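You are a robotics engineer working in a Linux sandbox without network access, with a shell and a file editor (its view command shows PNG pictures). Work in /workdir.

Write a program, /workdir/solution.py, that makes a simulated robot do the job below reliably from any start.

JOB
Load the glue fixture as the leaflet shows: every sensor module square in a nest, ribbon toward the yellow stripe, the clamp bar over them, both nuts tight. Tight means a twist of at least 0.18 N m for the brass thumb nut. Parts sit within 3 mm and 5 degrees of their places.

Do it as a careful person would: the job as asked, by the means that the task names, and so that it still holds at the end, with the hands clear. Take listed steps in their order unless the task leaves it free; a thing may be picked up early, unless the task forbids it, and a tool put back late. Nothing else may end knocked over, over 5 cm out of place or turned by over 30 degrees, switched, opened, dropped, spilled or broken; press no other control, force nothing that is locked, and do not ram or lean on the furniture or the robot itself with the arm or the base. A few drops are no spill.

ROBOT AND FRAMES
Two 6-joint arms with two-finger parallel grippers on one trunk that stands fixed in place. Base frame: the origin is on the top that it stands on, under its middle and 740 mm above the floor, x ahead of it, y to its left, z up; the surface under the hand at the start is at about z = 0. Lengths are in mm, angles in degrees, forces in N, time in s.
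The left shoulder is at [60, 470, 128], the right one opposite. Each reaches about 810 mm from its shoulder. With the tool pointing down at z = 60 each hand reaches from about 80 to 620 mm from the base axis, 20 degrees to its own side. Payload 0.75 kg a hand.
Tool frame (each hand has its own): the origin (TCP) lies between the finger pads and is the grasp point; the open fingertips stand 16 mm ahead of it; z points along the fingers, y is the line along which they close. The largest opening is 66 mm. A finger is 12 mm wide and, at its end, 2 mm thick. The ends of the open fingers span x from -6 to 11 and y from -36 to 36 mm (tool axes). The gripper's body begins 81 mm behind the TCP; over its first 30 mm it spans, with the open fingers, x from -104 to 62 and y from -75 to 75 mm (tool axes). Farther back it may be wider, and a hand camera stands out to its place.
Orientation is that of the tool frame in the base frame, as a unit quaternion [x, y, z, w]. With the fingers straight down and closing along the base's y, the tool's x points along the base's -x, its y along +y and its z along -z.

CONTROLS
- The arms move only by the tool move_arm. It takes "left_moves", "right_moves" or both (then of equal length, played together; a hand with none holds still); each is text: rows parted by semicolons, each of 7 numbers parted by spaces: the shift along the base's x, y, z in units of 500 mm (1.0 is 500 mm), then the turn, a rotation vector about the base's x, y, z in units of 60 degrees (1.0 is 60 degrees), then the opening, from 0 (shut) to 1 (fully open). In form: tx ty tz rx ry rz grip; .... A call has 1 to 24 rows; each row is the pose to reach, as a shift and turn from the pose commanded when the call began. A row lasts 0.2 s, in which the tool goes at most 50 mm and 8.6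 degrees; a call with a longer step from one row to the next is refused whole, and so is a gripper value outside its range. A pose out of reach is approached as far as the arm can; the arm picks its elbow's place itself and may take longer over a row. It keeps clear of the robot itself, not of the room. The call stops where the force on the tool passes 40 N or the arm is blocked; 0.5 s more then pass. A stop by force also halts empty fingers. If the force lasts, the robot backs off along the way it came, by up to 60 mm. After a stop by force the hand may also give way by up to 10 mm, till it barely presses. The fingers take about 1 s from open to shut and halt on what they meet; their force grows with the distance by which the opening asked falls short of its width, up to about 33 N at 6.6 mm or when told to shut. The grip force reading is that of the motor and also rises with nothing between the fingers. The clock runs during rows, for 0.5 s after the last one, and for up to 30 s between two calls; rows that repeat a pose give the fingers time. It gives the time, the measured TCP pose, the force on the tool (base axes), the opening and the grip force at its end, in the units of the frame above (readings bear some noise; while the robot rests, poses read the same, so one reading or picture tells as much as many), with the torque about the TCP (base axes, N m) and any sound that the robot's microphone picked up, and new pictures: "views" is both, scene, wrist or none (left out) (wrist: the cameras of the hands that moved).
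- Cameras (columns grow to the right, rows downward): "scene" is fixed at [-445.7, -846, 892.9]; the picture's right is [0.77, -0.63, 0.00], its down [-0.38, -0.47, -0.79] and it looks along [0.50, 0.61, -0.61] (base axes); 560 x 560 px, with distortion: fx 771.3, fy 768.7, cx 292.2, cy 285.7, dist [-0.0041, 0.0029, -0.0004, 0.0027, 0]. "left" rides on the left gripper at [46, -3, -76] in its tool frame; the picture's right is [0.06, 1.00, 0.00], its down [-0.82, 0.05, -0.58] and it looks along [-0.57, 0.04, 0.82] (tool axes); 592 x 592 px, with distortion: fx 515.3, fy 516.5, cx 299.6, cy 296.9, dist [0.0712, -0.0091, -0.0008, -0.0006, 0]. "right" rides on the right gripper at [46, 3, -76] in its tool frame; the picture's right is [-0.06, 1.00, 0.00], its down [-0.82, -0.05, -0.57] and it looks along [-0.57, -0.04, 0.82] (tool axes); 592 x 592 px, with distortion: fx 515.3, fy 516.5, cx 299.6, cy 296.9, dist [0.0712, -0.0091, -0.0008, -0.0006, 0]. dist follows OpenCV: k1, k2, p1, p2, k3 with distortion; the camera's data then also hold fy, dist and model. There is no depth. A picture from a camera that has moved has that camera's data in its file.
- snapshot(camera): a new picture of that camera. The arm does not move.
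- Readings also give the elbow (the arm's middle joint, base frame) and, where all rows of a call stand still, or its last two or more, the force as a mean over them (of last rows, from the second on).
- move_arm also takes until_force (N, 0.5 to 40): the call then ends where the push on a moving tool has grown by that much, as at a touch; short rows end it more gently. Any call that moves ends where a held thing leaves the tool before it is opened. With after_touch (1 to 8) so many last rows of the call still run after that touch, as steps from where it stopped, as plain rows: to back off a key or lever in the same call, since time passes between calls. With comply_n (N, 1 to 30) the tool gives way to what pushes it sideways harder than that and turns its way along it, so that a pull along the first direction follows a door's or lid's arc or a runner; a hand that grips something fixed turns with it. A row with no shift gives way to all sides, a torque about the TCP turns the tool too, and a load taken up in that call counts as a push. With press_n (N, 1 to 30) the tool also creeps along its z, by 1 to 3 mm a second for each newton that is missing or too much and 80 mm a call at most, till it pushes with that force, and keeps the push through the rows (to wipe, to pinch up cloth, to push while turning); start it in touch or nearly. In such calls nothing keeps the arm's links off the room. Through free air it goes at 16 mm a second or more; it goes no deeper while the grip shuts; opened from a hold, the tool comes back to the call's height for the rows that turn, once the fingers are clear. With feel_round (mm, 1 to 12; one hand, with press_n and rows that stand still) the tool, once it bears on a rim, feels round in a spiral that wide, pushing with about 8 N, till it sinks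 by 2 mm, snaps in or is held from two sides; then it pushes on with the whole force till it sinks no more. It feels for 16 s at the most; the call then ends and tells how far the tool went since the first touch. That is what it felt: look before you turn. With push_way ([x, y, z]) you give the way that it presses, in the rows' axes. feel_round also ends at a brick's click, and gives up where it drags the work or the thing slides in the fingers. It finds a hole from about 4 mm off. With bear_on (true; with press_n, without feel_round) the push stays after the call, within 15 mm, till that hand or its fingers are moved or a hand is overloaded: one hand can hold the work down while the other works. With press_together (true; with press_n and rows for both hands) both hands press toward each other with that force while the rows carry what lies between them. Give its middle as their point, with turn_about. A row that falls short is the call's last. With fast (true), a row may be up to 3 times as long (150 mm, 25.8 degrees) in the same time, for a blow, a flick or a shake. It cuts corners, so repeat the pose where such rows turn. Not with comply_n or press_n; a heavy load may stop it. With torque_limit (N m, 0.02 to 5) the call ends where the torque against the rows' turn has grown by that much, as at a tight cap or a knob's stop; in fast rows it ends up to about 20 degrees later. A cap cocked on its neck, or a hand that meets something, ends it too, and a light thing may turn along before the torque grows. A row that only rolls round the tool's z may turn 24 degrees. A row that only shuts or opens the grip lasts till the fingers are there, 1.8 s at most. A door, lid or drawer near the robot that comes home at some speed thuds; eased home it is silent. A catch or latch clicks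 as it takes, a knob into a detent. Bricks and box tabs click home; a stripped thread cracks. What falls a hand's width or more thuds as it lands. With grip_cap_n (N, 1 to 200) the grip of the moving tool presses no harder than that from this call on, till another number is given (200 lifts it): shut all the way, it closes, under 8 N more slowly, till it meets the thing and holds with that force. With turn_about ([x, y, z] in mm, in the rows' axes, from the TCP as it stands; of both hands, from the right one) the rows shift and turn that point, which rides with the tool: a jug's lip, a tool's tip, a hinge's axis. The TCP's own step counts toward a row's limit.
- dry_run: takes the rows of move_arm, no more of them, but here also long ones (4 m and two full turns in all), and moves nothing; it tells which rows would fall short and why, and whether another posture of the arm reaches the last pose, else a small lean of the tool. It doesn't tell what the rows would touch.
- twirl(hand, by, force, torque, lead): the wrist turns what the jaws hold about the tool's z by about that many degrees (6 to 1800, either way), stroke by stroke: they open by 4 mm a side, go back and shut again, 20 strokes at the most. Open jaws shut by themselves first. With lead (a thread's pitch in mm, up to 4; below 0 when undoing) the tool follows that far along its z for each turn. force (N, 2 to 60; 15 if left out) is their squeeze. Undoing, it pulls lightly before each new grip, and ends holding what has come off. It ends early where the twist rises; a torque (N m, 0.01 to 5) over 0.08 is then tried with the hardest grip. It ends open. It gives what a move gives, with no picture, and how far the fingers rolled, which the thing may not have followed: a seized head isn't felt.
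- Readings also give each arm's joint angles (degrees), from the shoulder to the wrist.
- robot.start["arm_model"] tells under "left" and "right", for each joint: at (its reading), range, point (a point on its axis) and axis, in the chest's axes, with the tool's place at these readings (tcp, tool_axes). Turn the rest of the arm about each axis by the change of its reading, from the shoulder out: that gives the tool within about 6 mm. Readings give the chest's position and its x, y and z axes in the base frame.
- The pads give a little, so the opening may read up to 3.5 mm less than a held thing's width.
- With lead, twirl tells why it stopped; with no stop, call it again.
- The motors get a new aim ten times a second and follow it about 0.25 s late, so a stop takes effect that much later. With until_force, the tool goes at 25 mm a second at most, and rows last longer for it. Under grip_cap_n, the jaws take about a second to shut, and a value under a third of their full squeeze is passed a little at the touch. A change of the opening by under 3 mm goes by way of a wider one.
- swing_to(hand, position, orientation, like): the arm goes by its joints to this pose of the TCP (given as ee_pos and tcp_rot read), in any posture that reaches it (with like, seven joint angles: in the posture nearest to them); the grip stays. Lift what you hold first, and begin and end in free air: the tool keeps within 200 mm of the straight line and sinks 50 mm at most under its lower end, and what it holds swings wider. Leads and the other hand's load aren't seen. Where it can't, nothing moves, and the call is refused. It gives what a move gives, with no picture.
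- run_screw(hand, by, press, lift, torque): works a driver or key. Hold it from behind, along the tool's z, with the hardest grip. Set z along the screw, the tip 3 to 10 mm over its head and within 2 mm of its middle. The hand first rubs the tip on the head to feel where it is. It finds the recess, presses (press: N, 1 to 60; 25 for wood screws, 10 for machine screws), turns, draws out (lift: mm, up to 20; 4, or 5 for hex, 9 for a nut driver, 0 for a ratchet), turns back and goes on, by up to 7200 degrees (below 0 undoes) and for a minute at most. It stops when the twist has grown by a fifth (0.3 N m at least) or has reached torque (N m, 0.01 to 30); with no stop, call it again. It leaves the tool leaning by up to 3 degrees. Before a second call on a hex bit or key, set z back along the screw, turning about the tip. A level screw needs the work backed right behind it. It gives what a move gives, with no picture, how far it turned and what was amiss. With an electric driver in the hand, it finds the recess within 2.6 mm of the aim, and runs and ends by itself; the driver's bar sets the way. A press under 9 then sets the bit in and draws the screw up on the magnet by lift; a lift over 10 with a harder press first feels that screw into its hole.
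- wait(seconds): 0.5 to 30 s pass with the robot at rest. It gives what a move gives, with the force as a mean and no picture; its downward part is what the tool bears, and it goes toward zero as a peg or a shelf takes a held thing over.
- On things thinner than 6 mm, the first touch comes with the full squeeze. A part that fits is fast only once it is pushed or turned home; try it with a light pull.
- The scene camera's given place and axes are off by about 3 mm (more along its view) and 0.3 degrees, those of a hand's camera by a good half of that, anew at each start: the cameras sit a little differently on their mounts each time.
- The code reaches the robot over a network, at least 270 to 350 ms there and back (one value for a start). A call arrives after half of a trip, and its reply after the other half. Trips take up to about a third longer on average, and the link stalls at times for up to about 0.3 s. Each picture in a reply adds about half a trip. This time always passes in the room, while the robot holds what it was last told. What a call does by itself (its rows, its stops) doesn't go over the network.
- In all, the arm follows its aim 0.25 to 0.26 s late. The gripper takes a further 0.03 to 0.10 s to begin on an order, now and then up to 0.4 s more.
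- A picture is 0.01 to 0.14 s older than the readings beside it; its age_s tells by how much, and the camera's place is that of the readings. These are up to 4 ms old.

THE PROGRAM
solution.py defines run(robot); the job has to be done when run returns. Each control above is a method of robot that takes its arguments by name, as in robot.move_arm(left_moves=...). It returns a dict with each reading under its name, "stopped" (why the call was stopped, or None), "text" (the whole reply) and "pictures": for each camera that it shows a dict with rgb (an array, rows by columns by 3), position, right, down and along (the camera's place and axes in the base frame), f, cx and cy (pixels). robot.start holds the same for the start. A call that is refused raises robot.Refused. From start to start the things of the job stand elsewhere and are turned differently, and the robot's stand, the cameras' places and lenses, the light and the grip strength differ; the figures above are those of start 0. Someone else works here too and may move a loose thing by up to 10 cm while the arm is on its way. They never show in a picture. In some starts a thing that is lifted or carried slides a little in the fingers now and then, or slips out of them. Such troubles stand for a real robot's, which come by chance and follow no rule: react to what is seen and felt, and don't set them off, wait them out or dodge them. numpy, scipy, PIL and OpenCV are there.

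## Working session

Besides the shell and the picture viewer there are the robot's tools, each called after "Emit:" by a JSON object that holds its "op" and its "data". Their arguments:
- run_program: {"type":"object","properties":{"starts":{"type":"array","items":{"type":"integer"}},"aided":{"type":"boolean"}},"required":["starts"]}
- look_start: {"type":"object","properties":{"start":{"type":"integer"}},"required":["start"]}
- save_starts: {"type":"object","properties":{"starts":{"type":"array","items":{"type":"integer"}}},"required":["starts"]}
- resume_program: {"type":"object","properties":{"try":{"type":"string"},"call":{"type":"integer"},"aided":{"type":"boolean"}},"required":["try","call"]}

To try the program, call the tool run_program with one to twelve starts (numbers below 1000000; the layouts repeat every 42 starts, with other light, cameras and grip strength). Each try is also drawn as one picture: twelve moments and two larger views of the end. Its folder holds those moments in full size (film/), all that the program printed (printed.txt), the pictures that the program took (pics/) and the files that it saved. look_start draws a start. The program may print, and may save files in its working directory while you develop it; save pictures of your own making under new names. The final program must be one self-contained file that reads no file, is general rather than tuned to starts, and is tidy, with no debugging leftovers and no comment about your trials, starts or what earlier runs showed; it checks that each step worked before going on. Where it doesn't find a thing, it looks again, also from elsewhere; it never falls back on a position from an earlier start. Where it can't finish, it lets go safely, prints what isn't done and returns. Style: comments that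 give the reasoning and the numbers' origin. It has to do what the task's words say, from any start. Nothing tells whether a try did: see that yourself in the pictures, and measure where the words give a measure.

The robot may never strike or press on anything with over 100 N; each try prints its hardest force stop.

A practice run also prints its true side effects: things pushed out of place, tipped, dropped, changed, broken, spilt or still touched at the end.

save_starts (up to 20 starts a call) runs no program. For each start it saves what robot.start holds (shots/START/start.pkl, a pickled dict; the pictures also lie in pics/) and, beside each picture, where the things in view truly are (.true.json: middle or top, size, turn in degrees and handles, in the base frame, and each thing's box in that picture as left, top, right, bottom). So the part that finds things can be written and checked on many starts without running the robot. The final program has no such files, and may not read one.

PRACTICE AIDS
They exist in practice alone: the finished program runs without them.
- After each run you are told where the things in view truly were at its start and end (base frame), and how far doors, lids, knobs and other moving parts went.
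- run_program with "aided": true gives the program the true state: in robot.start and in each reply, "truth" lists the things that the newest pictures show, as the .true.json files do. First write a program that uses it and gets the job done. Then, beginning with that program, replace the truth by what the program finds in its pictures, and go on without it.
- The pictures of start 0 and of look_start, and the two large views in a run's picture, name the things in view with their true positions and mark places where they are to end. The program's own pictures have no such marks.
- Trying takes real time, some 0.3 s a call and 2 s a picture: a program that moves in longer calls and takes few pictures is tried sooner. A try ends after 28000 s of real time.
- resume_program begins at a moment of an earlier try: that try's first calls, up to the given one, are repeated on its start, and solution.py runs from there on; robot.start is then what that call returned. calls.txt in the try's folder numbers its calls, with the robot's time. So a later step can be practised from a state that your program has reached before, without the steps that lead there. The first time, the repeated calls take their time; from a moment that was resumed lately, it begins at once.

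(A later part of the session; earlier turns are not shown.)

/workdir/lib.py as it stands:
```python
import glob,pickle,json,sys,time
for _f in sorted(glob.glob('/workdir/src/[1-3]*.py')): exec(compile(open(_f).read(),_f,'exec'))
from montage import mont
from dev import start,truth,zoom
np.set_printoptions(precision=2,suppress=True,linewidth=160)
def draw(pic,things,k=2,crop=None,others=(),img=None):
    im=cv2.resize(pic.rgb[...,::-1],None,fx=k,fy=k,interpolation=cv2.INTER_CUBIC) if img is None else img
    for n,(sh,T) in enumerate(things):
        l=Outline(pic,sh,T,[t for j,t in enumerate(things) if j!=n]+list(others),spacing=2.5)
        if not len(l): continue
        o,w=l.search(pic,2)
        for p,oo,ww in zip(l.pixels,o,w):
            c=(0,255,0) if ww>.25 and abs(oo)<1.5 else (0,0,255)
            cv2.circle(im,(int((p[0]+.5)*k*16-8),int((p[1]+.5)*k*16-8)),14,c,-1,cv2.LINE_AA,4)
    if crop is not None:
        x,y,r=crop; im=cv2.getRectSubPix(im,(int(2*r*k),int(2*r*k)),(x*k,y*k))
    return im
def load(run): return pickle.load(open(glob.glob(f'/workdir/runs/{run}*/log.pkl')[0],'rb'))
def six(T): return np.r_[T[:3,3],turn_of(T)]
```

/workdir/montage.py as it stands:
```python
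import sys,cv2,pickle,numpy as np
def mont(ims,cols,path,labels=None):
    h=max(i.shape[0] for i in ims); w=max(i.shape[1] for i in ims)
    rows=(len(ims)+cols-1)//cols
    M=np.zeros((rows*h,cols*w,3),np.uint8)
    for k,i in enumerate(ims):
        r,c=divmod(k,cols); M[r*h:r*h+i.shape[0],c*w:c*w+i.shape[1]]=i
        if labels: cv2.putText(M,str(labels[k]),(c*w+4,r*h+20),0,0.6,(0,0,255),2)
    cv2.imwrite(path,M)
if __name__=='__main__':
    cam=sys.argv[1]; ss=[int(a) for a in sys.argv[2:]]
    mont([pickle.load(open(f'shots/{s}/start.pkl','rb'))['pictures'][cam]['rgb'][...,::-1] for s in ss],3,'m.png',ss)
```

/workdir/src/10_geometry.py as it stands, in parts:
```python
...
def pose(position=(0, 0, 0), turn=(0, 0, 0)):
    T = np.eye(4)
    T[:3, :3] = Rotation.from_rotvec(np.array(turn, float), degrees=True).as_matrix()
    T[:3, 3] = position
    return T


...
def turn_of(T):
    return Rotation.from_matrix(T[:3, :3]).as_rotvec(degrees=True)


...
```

```bash
cd /workdir; cat > t2.py <<'E'
from lib import *
L=load('006')
for k,r in enumerate(L):
    if r.get('tag')=='fr':
        h,p,R=r['cmd']
        Rm=Rotation.from_quat(r[h+'_tcp_rot']).as_matrix()
        print(k,p,np.array(r[h+'_ee_pos']),np.array(r[h+'_ee_pos'])-p,Rotation.from_matrix(Rm@R.T).as_rotvec(degrees=True).round(1),r[h+'_joint angles'],r[h+'_wrist_force'],r['time_s'])
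ks=[k for k,r in enumerate(L) if r.get('tag')=='finger']
mont([list(L[k]['pictures'].values())[0]['rgb'][...,::-1] for k in ks],4,'m.png',[(k,L[k][L[k]['cmd'][0]+'_width']) for k in ks])
E
python3 t2.py
```

```text
39 [251. 200. 100.] [249.6 202.1  99.7] [-1.4  2.1 -0.3] [ 1.1  0.8 -0.5] [54.7, 0.4, 0.0, 114.9, 0.1, 66.0, 54.1] [2.3, -3.9, -0.7] 95.6
40 [252. 200. 100.] [249.6 202.2  99.7] [-2.4  2.2 -0.3] [ 1.1  0.8 -0.5] [54.7, 0.4, 0.0, 114.9, 0.1, 66.0, 54.1] [1.5, -3.0, -0.1] 96.7
41 [253. 200. 100.] [250.9 203.1  99.7] [-2.1  3.1 -0.3] [ 1.   0.8 -0.5] [54.4, 0.4, 0.0, 114.9, 0.1, 66.0, 53.9] [0.9, -1.8, -1.1] 97.8
42 [254. 200. 100.] [251.3 203.3  99.8] [-2.7  3.3 -0.2] [ 1.   0.8 -0.5] [54.4, 0.4, 0.0, 114.9, 0.1, 66.0, 53.8] [-0.6, -2.0, -1.7] 98.8
43 [256. 200. 100.] [252.  203.5  99.9] [-4.   3.5 -0.1] [ 1.   0.8 -0.5] [54.2, 0.4, 0.0, 114.9, 0.1, 66.0, 53.7] [-1.3, 1.3, -0.9] 99.8
44 [258. 200. 100.] [253.5 204.5 100.1] [-4.5  4.5  0.1] [ 1.   0.7 -0.5] [53.9, 0.4, 0.0, 114.9, 0.1, 66.0, 53.3] [-3.9, 3.9, -1.9] 100.9
45 [260. 200. 100.] [255.7 203.7 100.9] [-4.3  3.7  0.9] [ 0.8  0.6 -0.5] [53.7, 0.4, 0.0, 114.6, 0.1, 66.0, 53.1] [-4.0, 5.2, -1.3] 101.9
46 [264. 200. 100.] [260.5 204.7 100.9] [-3.5  4.7  0.9] [ 0.7  0.6 -0.5] [52.9, 0.8, 0.0, 114.1, 0.1, 66.0, 52.4] [-4.7, 4.3, -1.2] 102.9
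47 [263. 200. 100.] [260.6 204.6 101.1] [-2.4  4.6  1.1] [ 0.7  0.6 -0.5] [52.9, 0.8, 0.0, 114.1, 0.1, 66.0, 52.4] [-1.2, 3.8, -2.2] 104.0
48 [262. 200. 100.] [260.6 204.4 101.2] [-1.4  4.4  1.2] [ 0.7  0.6 -0.5] [52.9, 0.8, 0.0, 114.0, 0.1, 66.1, 52.4] [-2.1, 0.9, -0.6] 105.0
49 [261. 200. 100.] [259.8 203.5 101.2] [-1.2  3.5  1.2] [ 0.7  0.6 -0.5] [53.1, 0.8, 0.0, 114.0, 0.1, 66.1, 52.5] [-1.1, 2.1, -0.4] 106.1
50 [260. 200. 100.] [259.9 203.2 101.2] [-0.1  3.2  1.2] [ 0.6  0.5 -0.5] [53.1, 0.8, 0.0, 114.0, 0.1, 66.0, 52.5] [0.6, -1.2, 0.7] 107.1
51 [258. 200. 100.] [258.2 202.1 101.3] [0.2 2.1 1.3] [ 0.6  0.5 -0.5] [53.5, 0.8, 0.0, 114.0, 0.1, 66.0, 52.9] [1.4, -1.2, 0.3] 108.2
52 [256. 200. 100.] [256.4 201.9 100.9] [0.4 1.9 0.9] [ 0.7  0.6 -0.5] [53.8, 0.8, 0.0, 114.2, 0.1, 66.0, 53.2] [3.9, -4.0, 0.8] 109.2
53 [254. 200. 100.] [254.9 201.3 100.3] [0.9 1.3 0.3] [ 0.8  0.6 -0.5] [54.0, 0.8, 0.0, 114.3, 0.1, 65.9, 53.5] [3.4, -4.9, 1.1] 110.3
54 [252. 200. 100.] [253.1 202.   99. ] [ 1.1  2.  -1. ] [ 1.   0.8 -0.5] [54.2, 0.8, 0.0, 114.6, 0.1, 65.9, 53.6] [3.8, -5.1, 0.0] 111.3
55 [250. 200. 100.] [250.9 202.4  98.9] [ 0.9  2.4 -1.1] [ 1.   0.8 -0.6] [54.5, 0.5, 0.0, 114.9, 0.1, 65.9, 53.9] [4.7, -6.0, -0.2] 112.3
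56 [246. 200. 100.] [246.2 201.7  98.6] [ 0.2  1.7 -1.4] [ 1.   0.8 -0.6] [55.2, 0.2, 0.0, 115.4, 0.1, 65.7, 54.6] [4.4, -6.8, 0.2] 113.5
57 [242. 200. 100.] [243.  202.2  99.7] [ 1.   2.2 -0.3] [ 0.9  0.7 -0.5] [55.6, -0.4, 0.0, 115.9, 0.1, 65.7, 55.0] [4.7, -5.4, 0.1] 114.5
58 [246. 200. 100.] [242.5 203.   99.7] [-3.5  3.  -0.3] [ 0.9  0.7 -0.5] [55.6, -0.5, 0.0, 116.0, 0.1, 65.7, 55.0] [-0.3, 0.4, -1.6] 115.5
59 [250. 200. 100.] [246.5 202.9 101.7] [-3.5  2.9  1.7] [ 0.6  0.5 -0.6] [55.0, -0.5, 0.0, 115.6, 0.1, 65.7, 54.4] [-4.1, 4.1, -1.2] 116.6
60 [254. 200. 100.] [251.  204.1 101.5] [-3.   4.1  1.5] [ 0.6  0.5 -0.5] [54.3, -0.2, 0.0, 115.3, 0.1, 65.8, 53.8] [-3.4, 3.8, -1.3] 117.6
61 [254. 201. 100.] [251.3 204.1 101.5] [-2.7  3.1  1.5] [ 0.6  0.5 -0.6] [54.2, -0.2, 0.0, 115.2, 0.1, 65.8, 53.7] [-1.0, 3.2, -0.5] 118.7
62 [254. 202. 100.] [251.5 204.5 101.7] [-2.5  2.5  1.7] [ 0.6  0.5 -0.6] [54.1, -0.2, 0.0, 115.2, 0.1, 65.8, 53.5] [-1.0, 0.4, 1.0] 119.7
63 [254. 203. 100.] [252.6 205.  101.5] [-1.4  2.   1.5] [ 0.6  0.5 -0.6] [54.0, -0.2, 0.0, 115.2, 0.1, 65.8, 53.4] [1.1, -1.4, 1.4] 120.8
64 [254. 204. 100.] [252.6 205.1 101.5] [-1.4  1.1  1.5] [ 0.6  0.5 -0.5] [53.9, -0.2, 0.0, 115.2, 0.1, 65.8, 53.4] [0.7, -1.6, 1.0] 121.8
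65 [254. 206. 100.] [253.6 206.1 101.3] [-0.4  0.1  1.3] [ 0.6  0.5 -0.6] [53.7, -0.2, 0.0, 115.3, 0.1, 65.8, 53.1] [2.9, -4.5, 0.4] 122.8
66 [254. 208. 100.] [252.5 208.5  99.6] [-1.5  0.5 -0.4] [ 0.9  0.8 -0.5] [53.6, -0.2, 0.0, 115.7, 0.1, 65.8, 53.0] [3.9, -5.7, 0.4] 123.8
67 [254. 210. 100.] [252.6 210.3  99.7] [-1.4  0.3 -0.3] [ 0.9  0.8 -0.5] [53.4, -0.5, 0.0, 116.0, 0.1, 65.8, 52.8] [4.2, -5.5, -0.2] 125.0
68 [254. 214. 100.] [252.5 213.8  99.9] [-1.5 -0.2 -0.1] [ 1.   0.8 -0.5] [53.0, -1.0, 0.0, 116.6, 0.1, 65.7, 52.4] [2.8, -6.5, 0.4] 126.0
69 [254. 213. 100.] [252.4 214.   99.8] [-1.6  1.  -0.2] [ 1.   0.8 -0.5] [53.0, -1.1, 0.0, 116.6, 0.1, 65.7, 52.4] [3.7, -6.2, 0.0] 127.1
70 [254. 212. 100.] [252.3 214.1  99.8] [-1.7  2.1 -0.2] [ 1.   0.8 -0.5] [53.0, -1.1, 0.0, 116.6, 0.1, 65.7, 52.4] [1.4, -1.0, -0.2] 128.2
71 [254. 211. 100.] [252.3 214.1  99.9] [-1.7  3.1 -0.1] [ 0.9  0.8 -0.5] [53.0, -1.1, 0.0, 116.6, 0.1, 65.7, 52.4] [1.7, -2.1, -1.4] 129.2
72 [254. 210. 100.] [252.4 213.9 100. ] [-1.6  3.9  0. ] [ 0.9  0.8 -0.5] [53.0, -1.1, 0.0, 116.6, 0.1, 65.7, 52.4] [0.2, 1.0, -0.3] 130.3
73 [254. 208. 100.] [252.2 213.3 100.3] [-1.8  5.3  0.3] [ 0.9  0.8 -0.5] [53.1, -1.1, 0.0, 116.6, 0.1, 65.7, 52.5] [-1.1, 4.1, -3.0] 131.3
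74 [254. 206. 100.] [251.7 211.1 101.4] [-2.3  5.1  1.4] [ 0.7  0.6 -0.5] [53.4, -1.0, 0.0, 116.3, 0.1, 65.7, 52.8] [-3.3, 4.8, -1.6] 132.3
75 [254. 204. 100.] [252.6 209.2 101.8] [-1.4  5.2  1.8] [ 0.6  0.6 -0.5] [53.5, -0.8, 0.0, 115.9, 0.1, 65.7, 52.9] [-3.5, 4.3, -2.3] 133.3
76 [254. 202. 100.] [252.4 206.8 102.1] [-1.6  4.8  2.1] [ 0.6  0.5 -0.5] [53.8, -0.5, 0.0, 115.5, 0.1, 65.8, 53.2] [-3.1, 5.2, -1.6] 134.4
77 [254. 200. 100.] [252.  205.5 101.1] [-2.   5.5  1.1] [ 0.7  0.6 -0.3] [54.0, -0.2, 0.0, 115.3, 0.1, 65.8, 53.4] [-3.2, 5.1, -0.8] 135.4
78 [254. 196. 100.] [252.5 200.3 100.9] [-1.5  4.3  0.9] [ 0.6  0.6 -0.3] [54.4, 0.6, 0.0, 114.4, 0.1, 65.8, 53.9] [-3.3, 5.1, -1.5] 136.4
79 [254. 192. 100.] [252.6 196.5 100.7] [-1.4  4.5  0.7] [ 0.6  0.5 -0.5] [54.8, 1.0, 0.0, 113.9, 0.1, 65.9, 54.2] [-3.5, 4.8, -2.9] 137.4
80 [254. 196. 100.] [252.7 196.4 100.8] [-1.3  0.4  0.8] [ 0.6  0.5 -0.5] [54.8, 1.0, 0.0, 113.9, 0.1, 65.9, 54.2] [-0.3, -1.2, 0.4] 138.5
81 [254. 200. 100.] [253.  199.6  99.1] [-1.  -0.4 -0.9] [ 0.9  0.8 -0.5] [54.4, 1.0, 0.0, 114.3, 0.1, 65.9, 53.8] [4.5, -6.4, 0.1] 139.6
82 [254. 204. 100.] [252.3 204.   99.7] [-1.7  0.  -0.3] [ 0.9  0.8 -0.5] [54.1, 0.3, 0.0, 115.0, 0.1, 65.9, 53.5] [3.9, -6.2, -0.6] 140.6
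83 [254. 204. 101.] [252.7 204.5  99.9] [-1.3  0.5 -1.1] [ 0.9  0.7 -0.5] [54.0, 0.3, 0.0, 115.0, 0.1, 65.9, 53.4] [3.3, -5.9, -1.3] 141.6
84 [254. 204. 102.] [252.9 204.6 100. ] [-1.1  0.6 -2. ] [ 0.9  0.8 -0.5] [53.9, 0.3, 0.0, 115.0, 0.1, 65.9, 53.4] [3.7, -4.9, -2.1] 142.7
85 [254. 204. 103.] [252.2 205.2 100.5] [-1.8  1.2 -2.5] [ 1.   0.8 -0.5] [53.9, 0.2, 0.0, 115.0, 0.1, 66.1, 53.4] [2.1, -4.3, -2.3] 143.7
86 [254. 204. 104.] [251.6 205.7 101.1] [-2.4  1.7 -2.9] [ 1.1  0.9 -0.3] [53.9, 0.0, 0.0, 115.0, 0.1, 66.4, 53.4] [1.9, -3.7, -2.4] 144.8
87 [254. 204. 106.] [251.  206.9 101.9] [-3.   2.9 -4.1] [ 1.3  1.  -0.5] [53.9, -0.1, 0.0, 115.0, 0.1, 66.8, 53.4] [0.7, -2.0, -3.6] 145.9
88 [254. 204. 108.] [250.4 207.9 102.6] [-3.6  3.9 -5.4] [ 1.5  1.3 -0.5] [53.9, -0.2, 0.0, 115.0, 0.1, 67.1, 53.4] [0.3, -0.1, -5.0] 146.9
89 [254. 204. 110.] [250.2 208.  104.7] [-3.8  4.  -5.3] [ 1.5  1.3 -0.5] [53.9, -0.4, 0.0, 114.9, 0.1, 67.5, 53.4] [0.4, -0.2, -4.9] 147.9
90 [254. 204. 114.] [250.7 207.7 109.2] [-3.3  3.7 -4.8] [ 1.5  1.3 -0.5] [53.9, -0.7, 0.0, 114.2, 0.1, 68.4, 53.4] [-0.1, -0.5, -3.8] 149.0
91 [254. 204. 113.] [250.8 207.6 109.6] [-3.2  3.6 -3.4] [ 1.4  1.1 -0.5] [53.9, -0.7, 0.0, 114.2, 0.1, 68.4, 53.4] [1.1, -0.5, -1.7] 150.0
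92 [254. 204. 112.] [251.1 207.1 109.8] [-2.9  3.1 -2.2] [ 1.4  1.  -0.5] [53.9, -0.7, 0.0, 114.2, 0.1, 68.4, 53.4] [0.4, -1.4, -1.5] 151.1
93 [254. 204. 111.] [251.2 207.  110. ] [-2.8  3.  -1. ] [ 1.3  1.  -0.5] [53.9, -0.7, 0.0, 114.1, 0.1, 68.3, 53.4] [0.1, -0.8, -1.5] 152.1
94 [254. 204. 110.] [252.  206.2 109.9] [-2.   2.2 -0.1] [ 1.1  0.9 -0.5] [53.9, -0.7, 0.0, 114.1, 0.1, 68.0, 53.3] [0.2, -0.8, -0.9] 153.2
95 [254. 204. 108.] [253.  205.1 109.9] [-1.   1.1  1.9] [ 0.7  0.7 -0.5] [53.9, -0.7, 0.0, 114.1, 0.1, 67.6, 53.3] [1.0, -4.0, 0.6] 154.2
96 [254. 204. 106.] [253.5 204.3 110. ] [-0.5  0.3  4. ] [ 0.5  0.5 -0.6] [53.9, -0.7, 0.0, 114.1, 0.1, 67.3, 53.3] [2.6, -2.7, 1.8] 155.3
97 [254. 204. 104.] [253.8 204.3 108.6] [-0.2  0.3  4.6] [ 0.3  0.5 -0.5] [53.8, -0.7, 0.0, 114.4, 0.2, 66.9, 53.2] [1.2, -2.5, 2.3] 156.3
98 [254. 204. 102.] [254.  204.4 107.2] [0.  0.4 5.2] [ 0.2  0.3 -0.5] [53.8, -0.7, 0.0, 114.7, 0.2, 66.4, 53.2] [1.5, -1.3, 2.2] 157.5
99 [254. 204. 100.] [253.3 204.9 105.4] [-0.7  0.9  5.4] [ 0.1  0.2 -0.5] [53.8, -0.7, 0.0, 115.1, 0.2, 65.9, 53.2] [1.1, -1.7, 2.4] 158.5
100 [254. 204.  96.] [253.5 204.6 102.5] [-0.5  0.6  6.5] [ 0.1  0.2 -0.5] [53.8, -0.4, 0.0, 115.3, 0.2, 65.3, 53.2] [0.5, -1.2, 2.5] 159.6
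101 [254. 204.  92.] [253.8 204.4  97.7] [-0.2  0.4  5.7] [ 0.1  0.2 -0.5] [53.8, 0.0, 0.0, 115.8, 0.2, 64.5, 53.2] [1.4, -1.1, 3.0] 160.7
102 [254. 204.  96.] [253.1 205.1  97.5] [-0.9  1.1  1.5] [ 0.3  0.3 -0.5] [53.8, 0.0, 0.0, 115.8, 0.2, 64.7, 53.2] [0.4, -0.7, -1.2] 161.7
103 [254. 204. 100.] [251.4 207.8  97.9] [-2.6  3.8 -2.1] [ 1.1  0.9 -0.3] [53.8, 0.0, 0.0, 115.8, 0.2, 65.6, 53.2] [-1.3, 1.1, -3.4] 162.7
104 [254. 204. 104.] [250.6 208.6  98.9] [-3.4  4.6 -5.1] [ 1.4  1.1 -0.5] [53.8, 0.0, 0.0, 115.6, 0.2, 66.3, 53.2] [-0.4, 0.1, -5.1] 163.8
```

View /workdir/m.png

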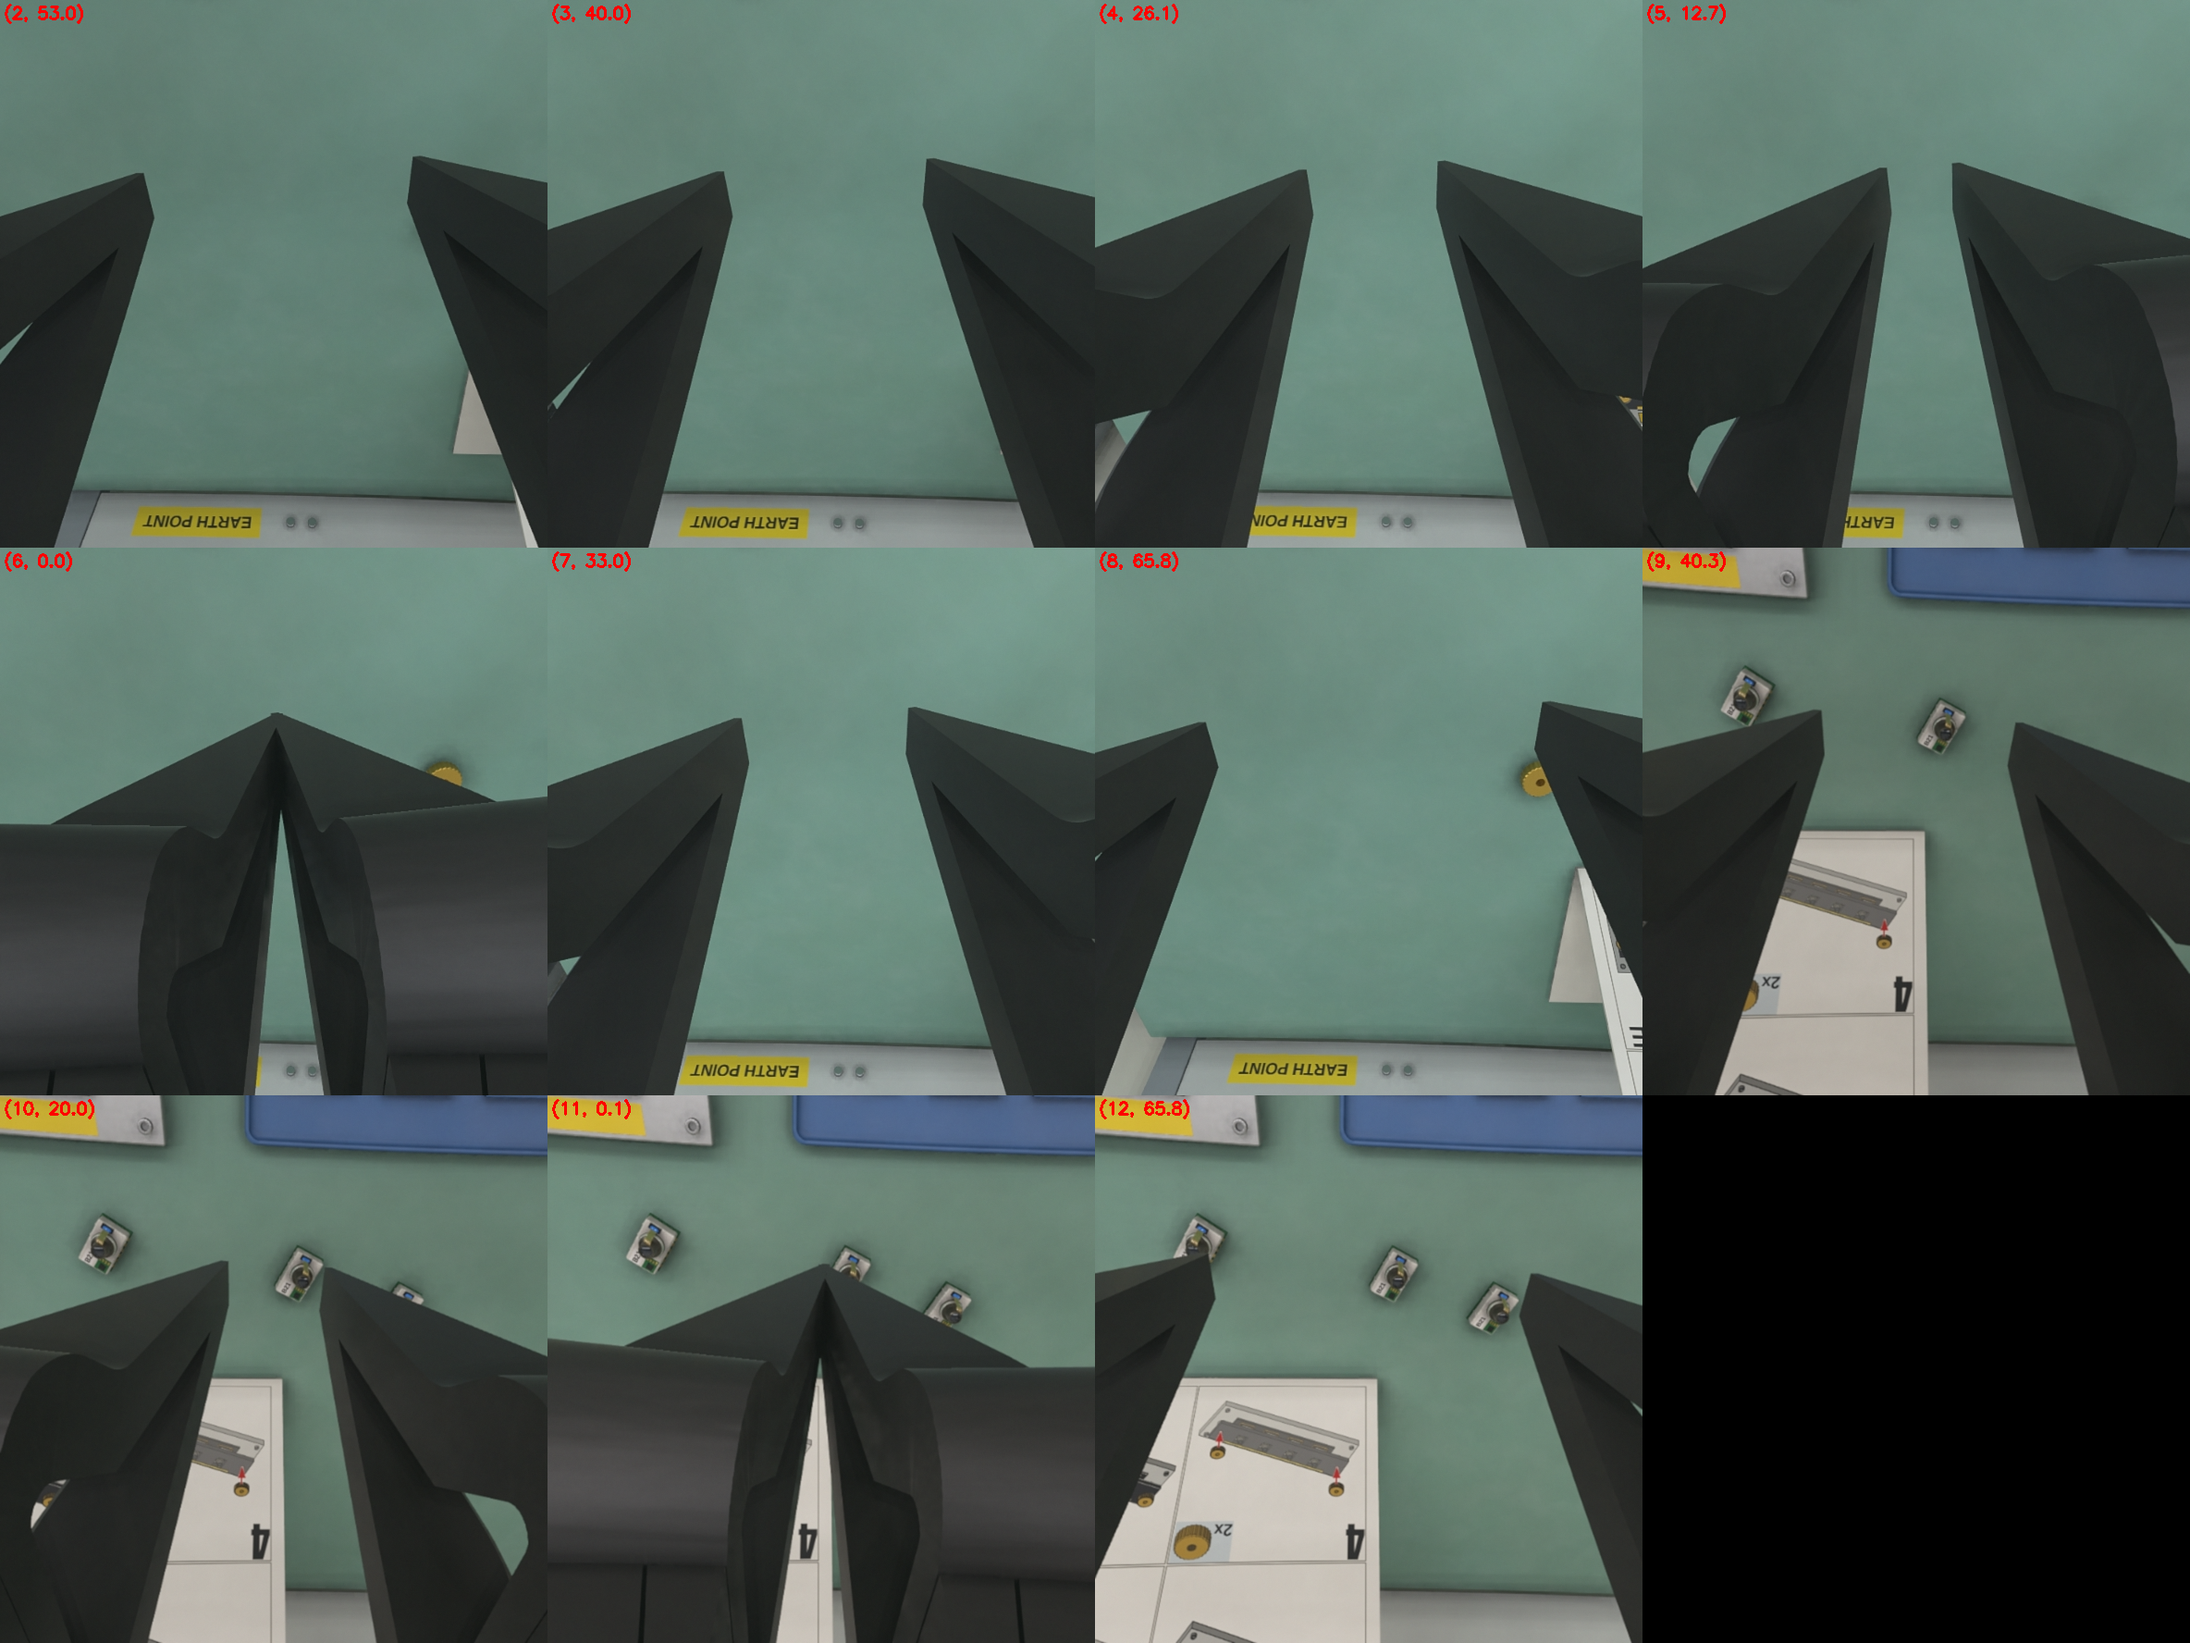

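```bash
cd /workdir; cat > kin_dev.py <<'E'
from lib import *
def rz(a): return pose(turn=(0,0,a))
def ry(a): return pose(turn=(0,a,0))
def rx(a): return pose(turn=(a,0,0))
SIDE={'left':1,'right':-1}
TOOL=np.array([[0,0,1,0],[0,1,0,0],[-1,0,0,0],[0,0,0,1.]])
def fk(h,q,L=200):
    s=SIDE[h]
    return pose((60,470*s,128))@rz(-s*q[0])@ry(q[1])@pose((60,0,300))@ry(q[2]-90)@pose((300,0,0))@rx(-s*q[3])@ry(q[4])@rx(-s*q[5])@pose((L,0,0))@TOOLF
TOOLF=np.array([[0,0,1,0],[0,1,0,0],[-1,0,0,0],[0,0,0,1.]])
def q6(r,h): return np.delete(r[h+'_joint angles'],2)
def read(r,h):
    T=np.eye(4); T[:3,:3]=Rotation.from_quat(r[h+'_tcp_rot']).as_matrix(); T[:3,3]=r[h+'_ee_pos']; return T
def jac(h,q):
    T=fk(h,q); J=[]
    for d in np.eye(6)*.01:
        U=fk(h,q+d); J.append(np.r_[U[:3,3]-T[:3,3],turn_of(U@inv(T))]/.01)
    return np.array(J).T
def ik(h,T,q):
    q=np.array(q,float)
    for _ in range(5):
        U=fk(h,q); q+=np.linalg.solve(jac(h,q),np.r_[T[:3,3]-U[:3,3],turn_of(T@inv(U))])
    return q
if __name__=='__main__':
    L=load('006')
    for k,r in enumerate(L[1:],1):
        h,p,R=r['cmd']; q=q6(r,h); T=read(r,h); U=fk(h,q)
        C=np.eye(4); C[:3,:3]=R; C[:3,3]=p
        qq=ik(h,T,q); qc=ik(h,C,q); J=jac(h,q); J[:3]*=180/np.pi/1000
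        tau=J.T@np.r_[r[h+'_wrist_force'],r[h+'_moment']]
        if k<39 or k>104 or k%3==0: print(k,h[0],(T[:3,3]-U[:3,3]).round(1),turn_of(T@inv(U)).round(1),'lag',qc-qq,'tau',tau,q)
E
python3 kin_dev.py
```

```text
1 r [-0.2 -0.5 -0.1] [-0.1 -0.1 -0.1] lag [-0.44 -1.07  2.07 -0.06 -1.41 -0.22] tau [ 0.14 -0.11 -1.73  0.15 -1.17 -0.01] [ 42.2 -18.5 103.8   0.2  95.1  41.9]
2 r [-0.2 -0.2  0.3] [-0.  -0.1  0. ] lag [-0.13 -1.08  2.06 -0.13 -1.63  0.09] tau [ 0.12 -0.14 -1.31  0.08 -0.86  0.04] [ 41.9 -18.5 103.9   0.2  95.3  41.7]
3 r [-0.3 -0.5  0.2] [-0.1 -0.   0. ] lag [-0.11 -1.09  2.05 -0.2  -1.7   0.1 ] tau [-0.04  0.02 -1.62 -0.05 -0.9   0.01] [ 41.9 -18.5 103.9   0.3  95.3  41.7]
4 r [ 0.1 -0.2  0.1] [ 0.  -0.1  0. ] lag [-0.17 -0.96  1.89 -0.05 -1.51  0.06] tau [-0.05 -0.21 -1.73 -0.02 -0.71 -0.04] [ 42.  -18.6 104.    0.1  95.3  41.8]
5 r [-0.2 -0.2 -0. ] [ 0. -0.  0.] lag [-0.15 -0.97  1.88 -0.13 -1.57  0.06] tau [ 0.12 -0.4  -2.03  0.06 -0.92  0.  ] [ 42.  -18.6 104.    0.1  95.3  41.8]
6 r [-0.1 -0.3  0.2] [ 0.  -0.2 -0.1] lag [-0.2  -0.92  1.79 -0.13 -1.52  0.02] tau [ 0.13  0.07 -1.06  0.07 -0.81  0.01] [ 42.  -18.6 104.1   0.2  95.3  41.7]
7 r [-0.  -0.5  0.2] [-0.  -0.1 -0.1] lag [-0.17 -0.95  1.81 -0.2  -1.6   0.04] tau [ 0.29  0.15 -0.97  0.16 -0.75  0.03] [ 42.  -18.6 104.1   0.3  95.3  41.7]
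8 r [ 0.1 -0.5 -0.3] [-0.1 -0.  -0.1] lag [-0.23 -0.92  1.78 -0.04 -1.6  -0.  ] tau [-0.09  0.19 -0.79 -0.04 -0.63 -0.05] [ 42.1 -18.7 104.1   0.1  95.3  41.8]
9 l [-0.2  0.3  0. ] [ 0. -0. -0.] lag [-0.12 -1.35  1.57  0.06 -1.52  0.12] tau [ 0.04 -0.   -1.94 -0.02 -1.17  0.03] [42.6 -5.  91.5  0.  94.8 42.4]
10 l [-0.4  0.5  0.4] [-0.  -0.1 -0. ] lag [-0.11 -1.16  1.35  0.05 -1.32  0.12] tau [-0.19 -0.42 -2.41 -0.03 -1.25  0.03] [42.6 -5.1 91.7  0.  94.6 42.4]
11 l [-0.1  0.2  0.1] [-0.1 -0.  -0. ] lag [-0.06 -1.06  1.19 -0.03 -1.19  0.17] tau [ 0.13 -0.12 -2.53  0.12 -1.51 -0.02] [42.6 -5.3 91.9  0.  94.5 42.4]
12 l [-0.1  0.2  0.4] [-0.1 -0.  -0. ] lag [-0.06 -1.05  1.15 -0.03 -1.15  0.17] tau [-0.29  0.09 -0.25 -0.16 -0.12 -0.02] [42.6 -5.3 92.   0.  94.4 42.4]
13 l [-0.1  0.3  0.4] [ 0. -0.  0.] lag [-0.11  0.1  -0.4   0.35 -0.67 -0.07] tau [ 0.35  0.61  2.57 -0.19  1.76  0.04] [61.2 25.6 74.2 12.8 88.6 59.8]
14 l [0.2 0.6 0.4] [ 0.1 -0.  -0. ] lag [ 0.1  -1.09  0.64 -0.35 -1.16  0.48] tau [ 0.31  0.1  -2.12 -0.1  -1.34  0.01] [ 76.5  11.8 106.2 -16.5  61.1  84.3]
15 l [-0.   0.5  0.6] [-0.1 -0.   0. ] lag [-0.1  -0.67  0.27 -0.5  -0.86  0.4 ] tau [ 0.2   0.29 -2.01 -0.21 -1.24  0.04] [ 79.2   5.1 121.  -24.3  54.   93.5]
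16 l [0.1 0.5 0.2] [-0. -0. -0.] lag [-0.04  0.23 -0.23 -0.18 -0.86  0.47] tau [ 0.15  0.86  2.79  0.02  1.31 -0.01] [ 56.4   6.6 111.    0.2  63.3  10.9]
17 l [-0.2  0.3  0.7] [-0.1 -0.  -0. ] lag [-0.22 -0.38  0.76  0.73 -1.73 -0.57] tau [ 0.14  0.01 -1.89  0.16 -0.99 -0.04] [ 46.4  -3.2 127.   13.7  47.6 -52.4]
18 l [-0.4  0.2  0.4] [-0. -0.  0.] lag [ 0.11  0.09 -0.18 -0.09 -0.67  0.41] tau [-0.5   0.48  2.2   0.06  1.3  -0.01] [ 66.1  31.5  74.3  -9.8  98.  -23.5]
19 l [-0.1  0.4  0.7] [0. 0. 0.] lag [-0.16 -1.27  0.82  0.29 -1.48 -0.29] tau [-0.05 -0.33 -2.77 -0.09 -1.66 -0.02] [ 56.1  15.8  97.   -0.3  69.1 -78.8]
20 l [0.  0.9 0.5] [-0.   0.1  0.1] lag [ 0.13  0.34 -0.73 -0.05 -0.44  0.03] tau [0.04 0.77 2.86 0.   1.76 0.01] [  59.6   25.    77.7    0.    78.1 -120.4]
21 l [-0.1  0.5 -0. ] [ 0.   0.1 -0. ] lag [-0.19 -0.93  0.19 -0.02 -1.22 -0.07] tau [-0.26 -0.01 -2.75 -0.08 -1.77  0.05] [  55.    17.1   97.1    0.    67.7 -125.1]
22 l [-0.4  0.4  0.3] [ 0.1 -0.1  0. ] lag [ 0.19 -0.01  0.06  0.1  -1.19 -0.07] tau [ 0.03 -0.19  0.7   0.02  0.73  0.03] [  62.6   18.8   89.2    0.    73.1 -162.2]
23 l [-0.2 -0.1  0.6] [-0.1 -0.1 -0.1] lag [-0.02 -1.14  0.37 -0.09 -0.86  0.56] tau [ 0.11 -0.11 -2.42 -0.06 -1.71 -0.05] [ 65.2  18.4  91.3   0.1  72.1 -35.3]
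24 l [0.  0.3 0.3] [ 0.  -0.  -0.1] lag [ 0.18  0.08 -0.37 -0.07 -0.73  0.66] tau [ 0.35  0.59  2.8   0.03  1.69 -0.06] [67.3 19.7 88.1  0.1 73.2 66.9]
25 l [-0.4  0.6  0.5] [0.2 0.  0.1] lag [-0.22 -1.13  0.49  0.17 -1.3   0.05] tau [ 0.23  0.   -2.63  0.15 -1.77  0.01] [ 63.   17.3  96.9  -0.1  67.6 107.6]
26 l [0.1 0.6 0.3] [0.  0.1 0.1] lag [-0.18 -1.26  0.9   0.14 -1.7   0.25] tau [ 0.07  0.16 -1.86  0.06 -1.25  0.01] [ 61.2  17.1  98.   -0.2  66.9 150.7]
27 l [-0.1  0.7  0.7] [-0. -0. -0.] lag [ 0.02 -1.14  0.45  0.02 -1.06  0.34] tau [-0.26  0.47 -0.83 -0.17 -0.88  0.01] [ 44.   11.3 101.6   0.   68.9  88.7]
28 l [0.  0.7 0.6] [0.1 0.  0.1] lag [ 0.23  0.06 -0.53  0.05 -0.98  0.65] tau [-0.18  0.69  2.43 -0.13  1.56 -0.03] [47.6 24.6 89.7  0.  67.1 92.1]
29 l [-0.1  1.   0.5] [-0.  -0.   0.1] lag [-0.18 -1.08  0.32  0.01 -0.79 -0.3 ] tau [ 0.12  0.23 -2.26 -0.03 -1.66  0.01] [47.7 24.6 90.7  0.  66.3 47.7]
30 l [-0.1 -0.   0.5] [-0.1 -0.1 -0. ] lag [-0.07 -1.03  0.09 -0.09 -0.65  0.15] tau [ 0.2   0.09 -2.63 -0.   -1.78 -0.01] [46.6 23.9 92.   0.1 65.8  1.4]
31 l [-0.5  0.1  0.4] [ 0. -0. -0.] lag [ 0.09 -0.71  0.14 -0.04 -0.92  0.29] tau [ 0.4   0.02 -2.58  0.09 -1.6  -0.03] [ 46.6  16.2 105.8   0.1  59.5   1.4]
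32 l [-0.6 -0.2  0.7] [-0.2  0.  -0.1] lag [-0.08  0.5  -0.92 -0.14 -0.38  0.14] tau [-0.35  0.75  2.55 -0.07  1.36  0.02] [ 45.7  22.9  92.2   0.   65.8 -44.4]
33 l [-0.5  0.5  0.3] [-0.1  0.1  0. ] lag [-0.28 -0.7  -0.07 -0.13 -0.84 -0.13] tau [-0.2   0.05 -2.67 -0.09 -1.69 -0.03] [ 41.1  19.2 101.3   0.   61.1 -49. ]
34 l [-0.3  0.3  0.6] [-0.  0.  0.] lag [ 0.04  0.14 -0.28  0.05 -0.95 -0.16] tau [0.04 0.67 2.54 0.13 1.44 0.05] [ 46.5  24.1  89.1  -0.1  67.9 -88.3]
35 l [-0.3 -0.   0.6] [ 0.  0. -0.] lag [ 0.    0.05  0.25 -0.03 -1.43  0.13] tau [-0.12 -0.38  0.66 -0.13  0.77 -0.04] [  46.5   24.5   89.1    0.    67.5 -133.6]
36 l [-0.4  0.3  0.6] [-0.1  0.1  0.1] lag [ 0.06  0.3   0.44  0.09 -1.06 -0.21] tau [-0.27 -1.21 -1.12 -0.04 -0.19  0.03] [  46.5   24.7   89.2   -0.2   66.4 -166.3]
37 l [-0.2  0.3  0.5] [ 0.1  0.  -0.1] lag [ 0.01 -1.29 -0.23  0.05 -0.89  0.55] tau [-0.36  1.71  1.24 -0.24 -0.01 -0.04] [ 46.5  22.8  85.3   0.   74.2 -54. ]
38 l [0.  0.5 0.9] [ 0.1 -0.1  0.1] lag [ 0.15 -0.57  0.62  0.01 -1.45  0.6 ] tau [-0.14 -0.31 -2.54 -0.15 -1.38 -0.03] [ 54.7   0.5 114.9   0.1  66.   54.1]
39 l [-0.1  0.6  0.3] [ 0.1 -0.   0.1] lag [ 0.   -0.44  0.46  0.01 -1.42  0.46] tau [ 0.16  0.08 -1.31  0.01 -0.93 -0.04] [ 54.7   0.4 114.9   0.1  66.   54.1]
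42 l [0.2 0.8 0.4] [ 0.  -0.   0.1] lag [-0.02 -0.07  0.04 -0.05 -1.27  0.46] tau [ 0.54  0.56  0.07  0.27 -0.23  0.  ] [ 54.4   0.4 114.9   0.1  66.   53.8]
45 l [0.3 0.2 0.1] [ 0.1 -0.1  0.1] lag [-0.23  0.43 -0.35  0.02 -1.07  0.22] tau [ 0.1   0.6   2.49 -0.    1.3  -0.05] [ 53.7   0.4 114.6   0.1  66.   53.1]
48 l [-0.2  0.5 -0.1] [ 0. -0. -0.] lag [ 0.28  0.31 -0.14 -0.04 -1.07  0.76] tau [ 0.39  0.25  0.8   0.15  0.39 -0.01] [ 52.9   0.8 114.    0.1  66.1  52.4]
51 l [-0.1  0.6 -0. ] [-0.  -0.1  0.1] lag [ 0.26 -0.07  0.35 -0.03 -1.02  0.73] tau [-0.09 -0.15 -0.67 -0.1  -0.36 -0.05] [ 53.5   0.8 114.    0.1  66.   52.9]
54 l [-0.1  0.4  0.5] [ 0.  -0.   0.1] lag [ 0.38 -0.71  0.65 -0.05 -1.25  0.86] tau [-0.01 -0.06 -1.96 -0.07 -1.14 -0.02] [ 54.2   0.8 114.6   0.1  65.9  53.6]
57 l [-0.1  0.1  0.4] [-0.  -0.1  0.1] lag [ 0.39 -0.51  0.54 -0.05 -1.18  0.87] tau [-0.24 -0.18 -2.31 -0.19 -1.37 -0.03] [ 55.6  -0.4 115.9   0.1  65.7  55. ]
60 l [0.2 0.2 0.5] [-0.1 -0.1 -0. ] lag [ 0.01  0.56 -0.37 -0.04 -0.92  0.49] tau [ 0.19  0.43  1.87  0.08  0.88 -0.01] [ 54.3  -0.2 115.3   0.1  65.8  53.8]
63 l [0.  0.6 0.1] [-0.  -0.1 -0. ] lag [ 0.03  0.1   0.19 -0.03 -1.02  0.61] tau [-0.   -0.33 -0.78  0.02 -0.17 -0.02] [ 54.   -0.2 115.2   0.1  65.8  53.4]
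66 l [-0.2  0.4  0.5] [-0.1 -0.   0.1] lag [-0.1  -0.55  0.57 -0.11 -1.24  0.4 ] tau [ 0.11 -0.15 -2.2   0.01 -1.2  -0.03] [ 53.6  -0.2 115.7   0.1  65.8  53. ]
69 l [-0.4  0.4 -0.2] [0.1 0.  0.1] lag [-0.11 -0.51  0.56 -0.02 -1.35  0.36] tau [ 0.24 -0.04 -2.2   0.1  -1.28  0.01] [ 53.   -1.1 116.6   0.1  65.7  52.4]
72 l [-0.4  0.3  0. ] [0.  0.  0.1] lag [ 0.24 -0.03  0.03 -0.09 -1.21  0.74] tau [-0.23  0.27  0.46 -0.16  0.29 -0.01] [ 53.   -1.1 116.6   0.1  65.7  52.4]
75 l [-0.3  0.4  0.2] [-0.   0.   0.1] lag [ 0.41  0.54 -0.27 -0.13 -1.07  0.92] tau [0.06 0.75 2.29 0.03 0.96 0.02] [ 53.5  -0.8 115.9   0.1  65.7  52.9]
78 l [-0.6  0.6  0.3] [-0.   0.   0.1] lag [ 0.3   0.35 -0.24 -0.14 -0.9   0.7 ] tau [-0.07  0.58  2.3  -0.09  1.12 -0.02] [ 54.4   0.6 114.4   0.1  65.8  53.9]
81 l [-0.2 -0.1  0.4] [-0.   0.   0.1] lag [-0.11 -0.77  0.75 -0.12 -1.19  0.4 ] tau [ 0.02 -0.2  -2.53  0.04 -1.5  -0.  ] [ 54.4   1.  114.3   0.1  65.9  53.8]
84 l [-0.5  0.3  0.5] [ 0.  0. -0.] lag [-0.03 -0.71  0.43 -0.11 -0.94  0.48] tau [-0.05  0.35 -1.62 -0.08 -1.4   0.01] [ 53.9   0.3 115.    0.1  65.9  53.4]
87 l [-0.6  0.2  0. ] [-0.1 -0.   0. ] lag [-0.07 -0.61 -0.14 -0.09 -0.88  0.42] tau [ 0.18  0.96  0.13  0.12 -0.59  0.02] [ 53.9  -0.1 115.    0.1  66.8  53.4]
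90 l [-0.4  0.3  0. ] [0.  0.1 0. ] lag [-0.   -0.7  -0.18 -0.14 -1.06  0.51] tau [ 0.08  1.08  0.76  0.1  -0.25  0.04] [ 53.9  -0.7 114.2   0.1  68.4  53.4]
93 l [-0.5  0.4  0.3] [-0.1 -0.1  0. ] lag [-0.03 -0.37  0.21 -0.09 -1.47  0.46] tau [ 0.14  0.65  0.35  0.09  0.03 -0.01] [ 53.9  -0.7 114.1   0.1  68.3  53.4]
96 l [-0.2  0.5  0.4] [-0.1 -0.  -0. ] lag [ 0.02  0.01  0.82 -0.1  -1.47  0.63] tau [-0.2  -0.49 -1.51 -0.06 -0.57  0.03] [ 53.9  -0.7 114.1   0.1  67.3  53.3]
99 l [-0.2  0.4  0.6] [-0.  -0.1  0.1] lag [ 0.06  0.5   0.53 -0.13 -1.26  0.58] tau [ 0.02 -0.66 -1.13  0.02 -0.23  0.02] [ 53.8  -0.7 115.1   0.2  65.9  53.2]
102 l [-0.3  0.4  0.1] [ 0.  -0.1  0.1] lag [ 0.03  0.08  0.22 -0.08 -0.78  0.52] tau [ 0.01  0.2  -0.11  0.   -0.33  0.02] [ 53.8   0.  115.8   0.2  64.7  53.2]
105 l [-0.2 -0.1  0.5] [-0.  -0.1  0.1] lag [-0.03 -0.72  0.32  0.01 -1.14  0.2 ] tau [ 0.09  0.94  0.96  0.12 -0.28  0.01] [ 41.8 -18.7 115.1   0.   85.2  41.5]
106 r [-0.1 -0.3  0.5] [ 0.1 -0.1 -0.1] lag [ 0.2   0.98  0.77 -0.1  -1.73  0.21] tau [ 0.08 -0.39 -0.92  0.09  0.07  0.02] [ 53.9 -16.3 123.2   5.5  92.5  15. ]
107 r [-0.1 -0.1  0.1] [ 0.   0.1 -0.1] lag [-0.06  0.41  1.26  0.4  -2.14 -0.66] tau [-0.12 -0.1  -1.21  0.1  -0.5  -0.04] [ 49.1 -29.6 139.7  21.1  68.   93.1]
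108 r [-0.1 -0.5  0.2] [-0.  -0.1 -0. ] lag [ 0.1   1.27  1.06  0.   -2.33  0.3 ] tau [-0.08 -0.45 -0.46 -0.    0.22  0.03] [ 67.6 -18.  143.2   0.1  54.8 119.3]
109 r [-0.2 -0.2  0.3] [ 0.1 -0.1 -0. ] lag [-0.32  0.83  0.81 -0.09 -1.78 -0.07] tau [ 0.19 -0.39 -1.88  0.25 -1.15  0.04] [ 45.3 -22.7 147.7   0.1  55.3  97. ]
110 r [ 0.1 -0.3 -0. ] [ 0.  -0.1 -0. ] lag [ 0.15  1.44  0.06 -0.05 -2.15  0.1 ] tau [0.02 0.49 1.67 0.11 0.55 0.03] [ 67.6 -19.7 143.1   0.1  57.3  29.6]
111 r [-0.  -0.1  0.4] [ 0.1 -0.  -0.1] lag [-0.07  1.19  0.12 -0.2  -2.45 -0.17] tau [-0.25  0.33  1.75 -0.12  1.08  0.02] [ 77.8 -14.1 138.3   0.2  57.  -50.2]
112 r [-0.2 -0.4 -0.1] [-0.   0.1  0. ] lag [ 0.16  0.11  0.49 -0.73 -1.91  0.48] tau [-0.19  0.56  0.62  0.02 -0.32  0.04] [ 75.2 -21.6 130.9  -7.5  78.2 -50.7]
113 r [-0.5 -0.9  0. ] [ 0.   0.1 -0.1] lag [-0.43  0.33  1.22  0.23 -2.29 -0.15] tau [ 0.18 -0.19 -1.76 -0.02 -0.86 -0.03] [  73.7  -29.5  142.    -7.1   60.2 -141.4]
114 r [-0.3 -0.5  0.7] [ 0.1 -0.  -0. ] lag [ 0.    0.59 -0.05 -0.05 -1.46  0.51] tau [ 0.11  0.56  2.23 -0.02  1.03 -0.06] [ 48.4   4.8 108.6   0.   67.6 -42.1]
115 r [-0.4 -0.1  0.2] [ 0.  -0.1  0. ] lag [ 0.02  0.36 -0.4   0.03 -1.    0.33] tau [-0.17  0.47  2.44 -0.15  1.52 -0.05] [ 50.   30.   81.9   0.   69.2 -40.3]
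116 r [-0.7 -0.1  0.3] [-0.   0.1 -0. ] lag [ 0.06 -1.06  0.8  -0.03 -1.69  0.16] tau [ 0.04  0.09 -2.44  0.04 -1.64  0.02] [ 45.9  25.4  92.    0.   64.5 -44.2]
117 r [-0.3 -0.6  0.4] [0.1 0.1 0. ] lag [ 0.23  0.68 -0.57 -0.34 -0.98  0.8 ] tau [ 0.03  0.68  2.69 -0.01  1.61 -0.03] [49.9 30.9 83.1  0.2 66.9  4.4]
118 r [-0.4 -0.   0.3] [ 0.  0. -0.] lag [ 0.14 -0.99 -0.35 -0.35 -1.07  0.53] tau [-0.37  1.79  0.98 -0.15 -0.23 -0.03] [49.9 29.  78.8  0.3 74.6  4.5]
119 r [-0.3 -0.6 -0. ] [-0.1  0.1  0. ] lag [-0.15 -1.01  1.09  0.5  -1.73 -0.75] tau [-0.3   0.   -2.51 -0.05 -1.46 -0.06] [ 57.2  10.  109.2  10.3  50.2 -38.5]
120 r [-0.2 -0.4  1. ] [ 0. -0. -0.] lag [ 0.13  0.14  0.19 -0.39 -1.41  0.4 ] tau [-0.08  0.89  2.56 -0.01  1.42 -0.01] [ 64.4  24.3  82.3   0.4  74.5 -25.9]
121 r [-0.3 -0.4  0.3] [-0.   0.1 -0.1] lag [ 0.18 -0.18  0.62 -0.22 -1.71 -0.21] tau [0.17 1.14 3.03 0.08 1.9  0.06] [ 66.8  33.8  66.3   0.1  81.1 -67.9]
122 r [-0.3 -0.2  0.9] [0.  0.1 0. ] lag [-0.03 -1.63  1.32 -0.09 -2.2   0.1 ] tau [ 0.18 -0.6  -3.09  0.1  -2.09  0.01] [  61.9   30.4   74.     0.    78.1 -118.2]
123 r [-0.3  0.   0.6] [ 0. -0. -0.] lag [ 0.2  -0.99  0.55 -0.19 -1.25  0.39] tau [-0.1  -0.1  -2.76 -0.02 -1.84 -0.01] [68.9 22.4 86.7  0.2 72.6 38.7]
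124 r [ 0.1 -0.5 -0.2] [-0.1 -0.1 -0. ] lag [ 0.11  0.7  -0.92  0.01 -0.51  0.33] tau [ 0.33  0.8   2.84  0.08  1.75 -0.02] [70.7 27.9 76.3  0.1 76.5 70.4]
```

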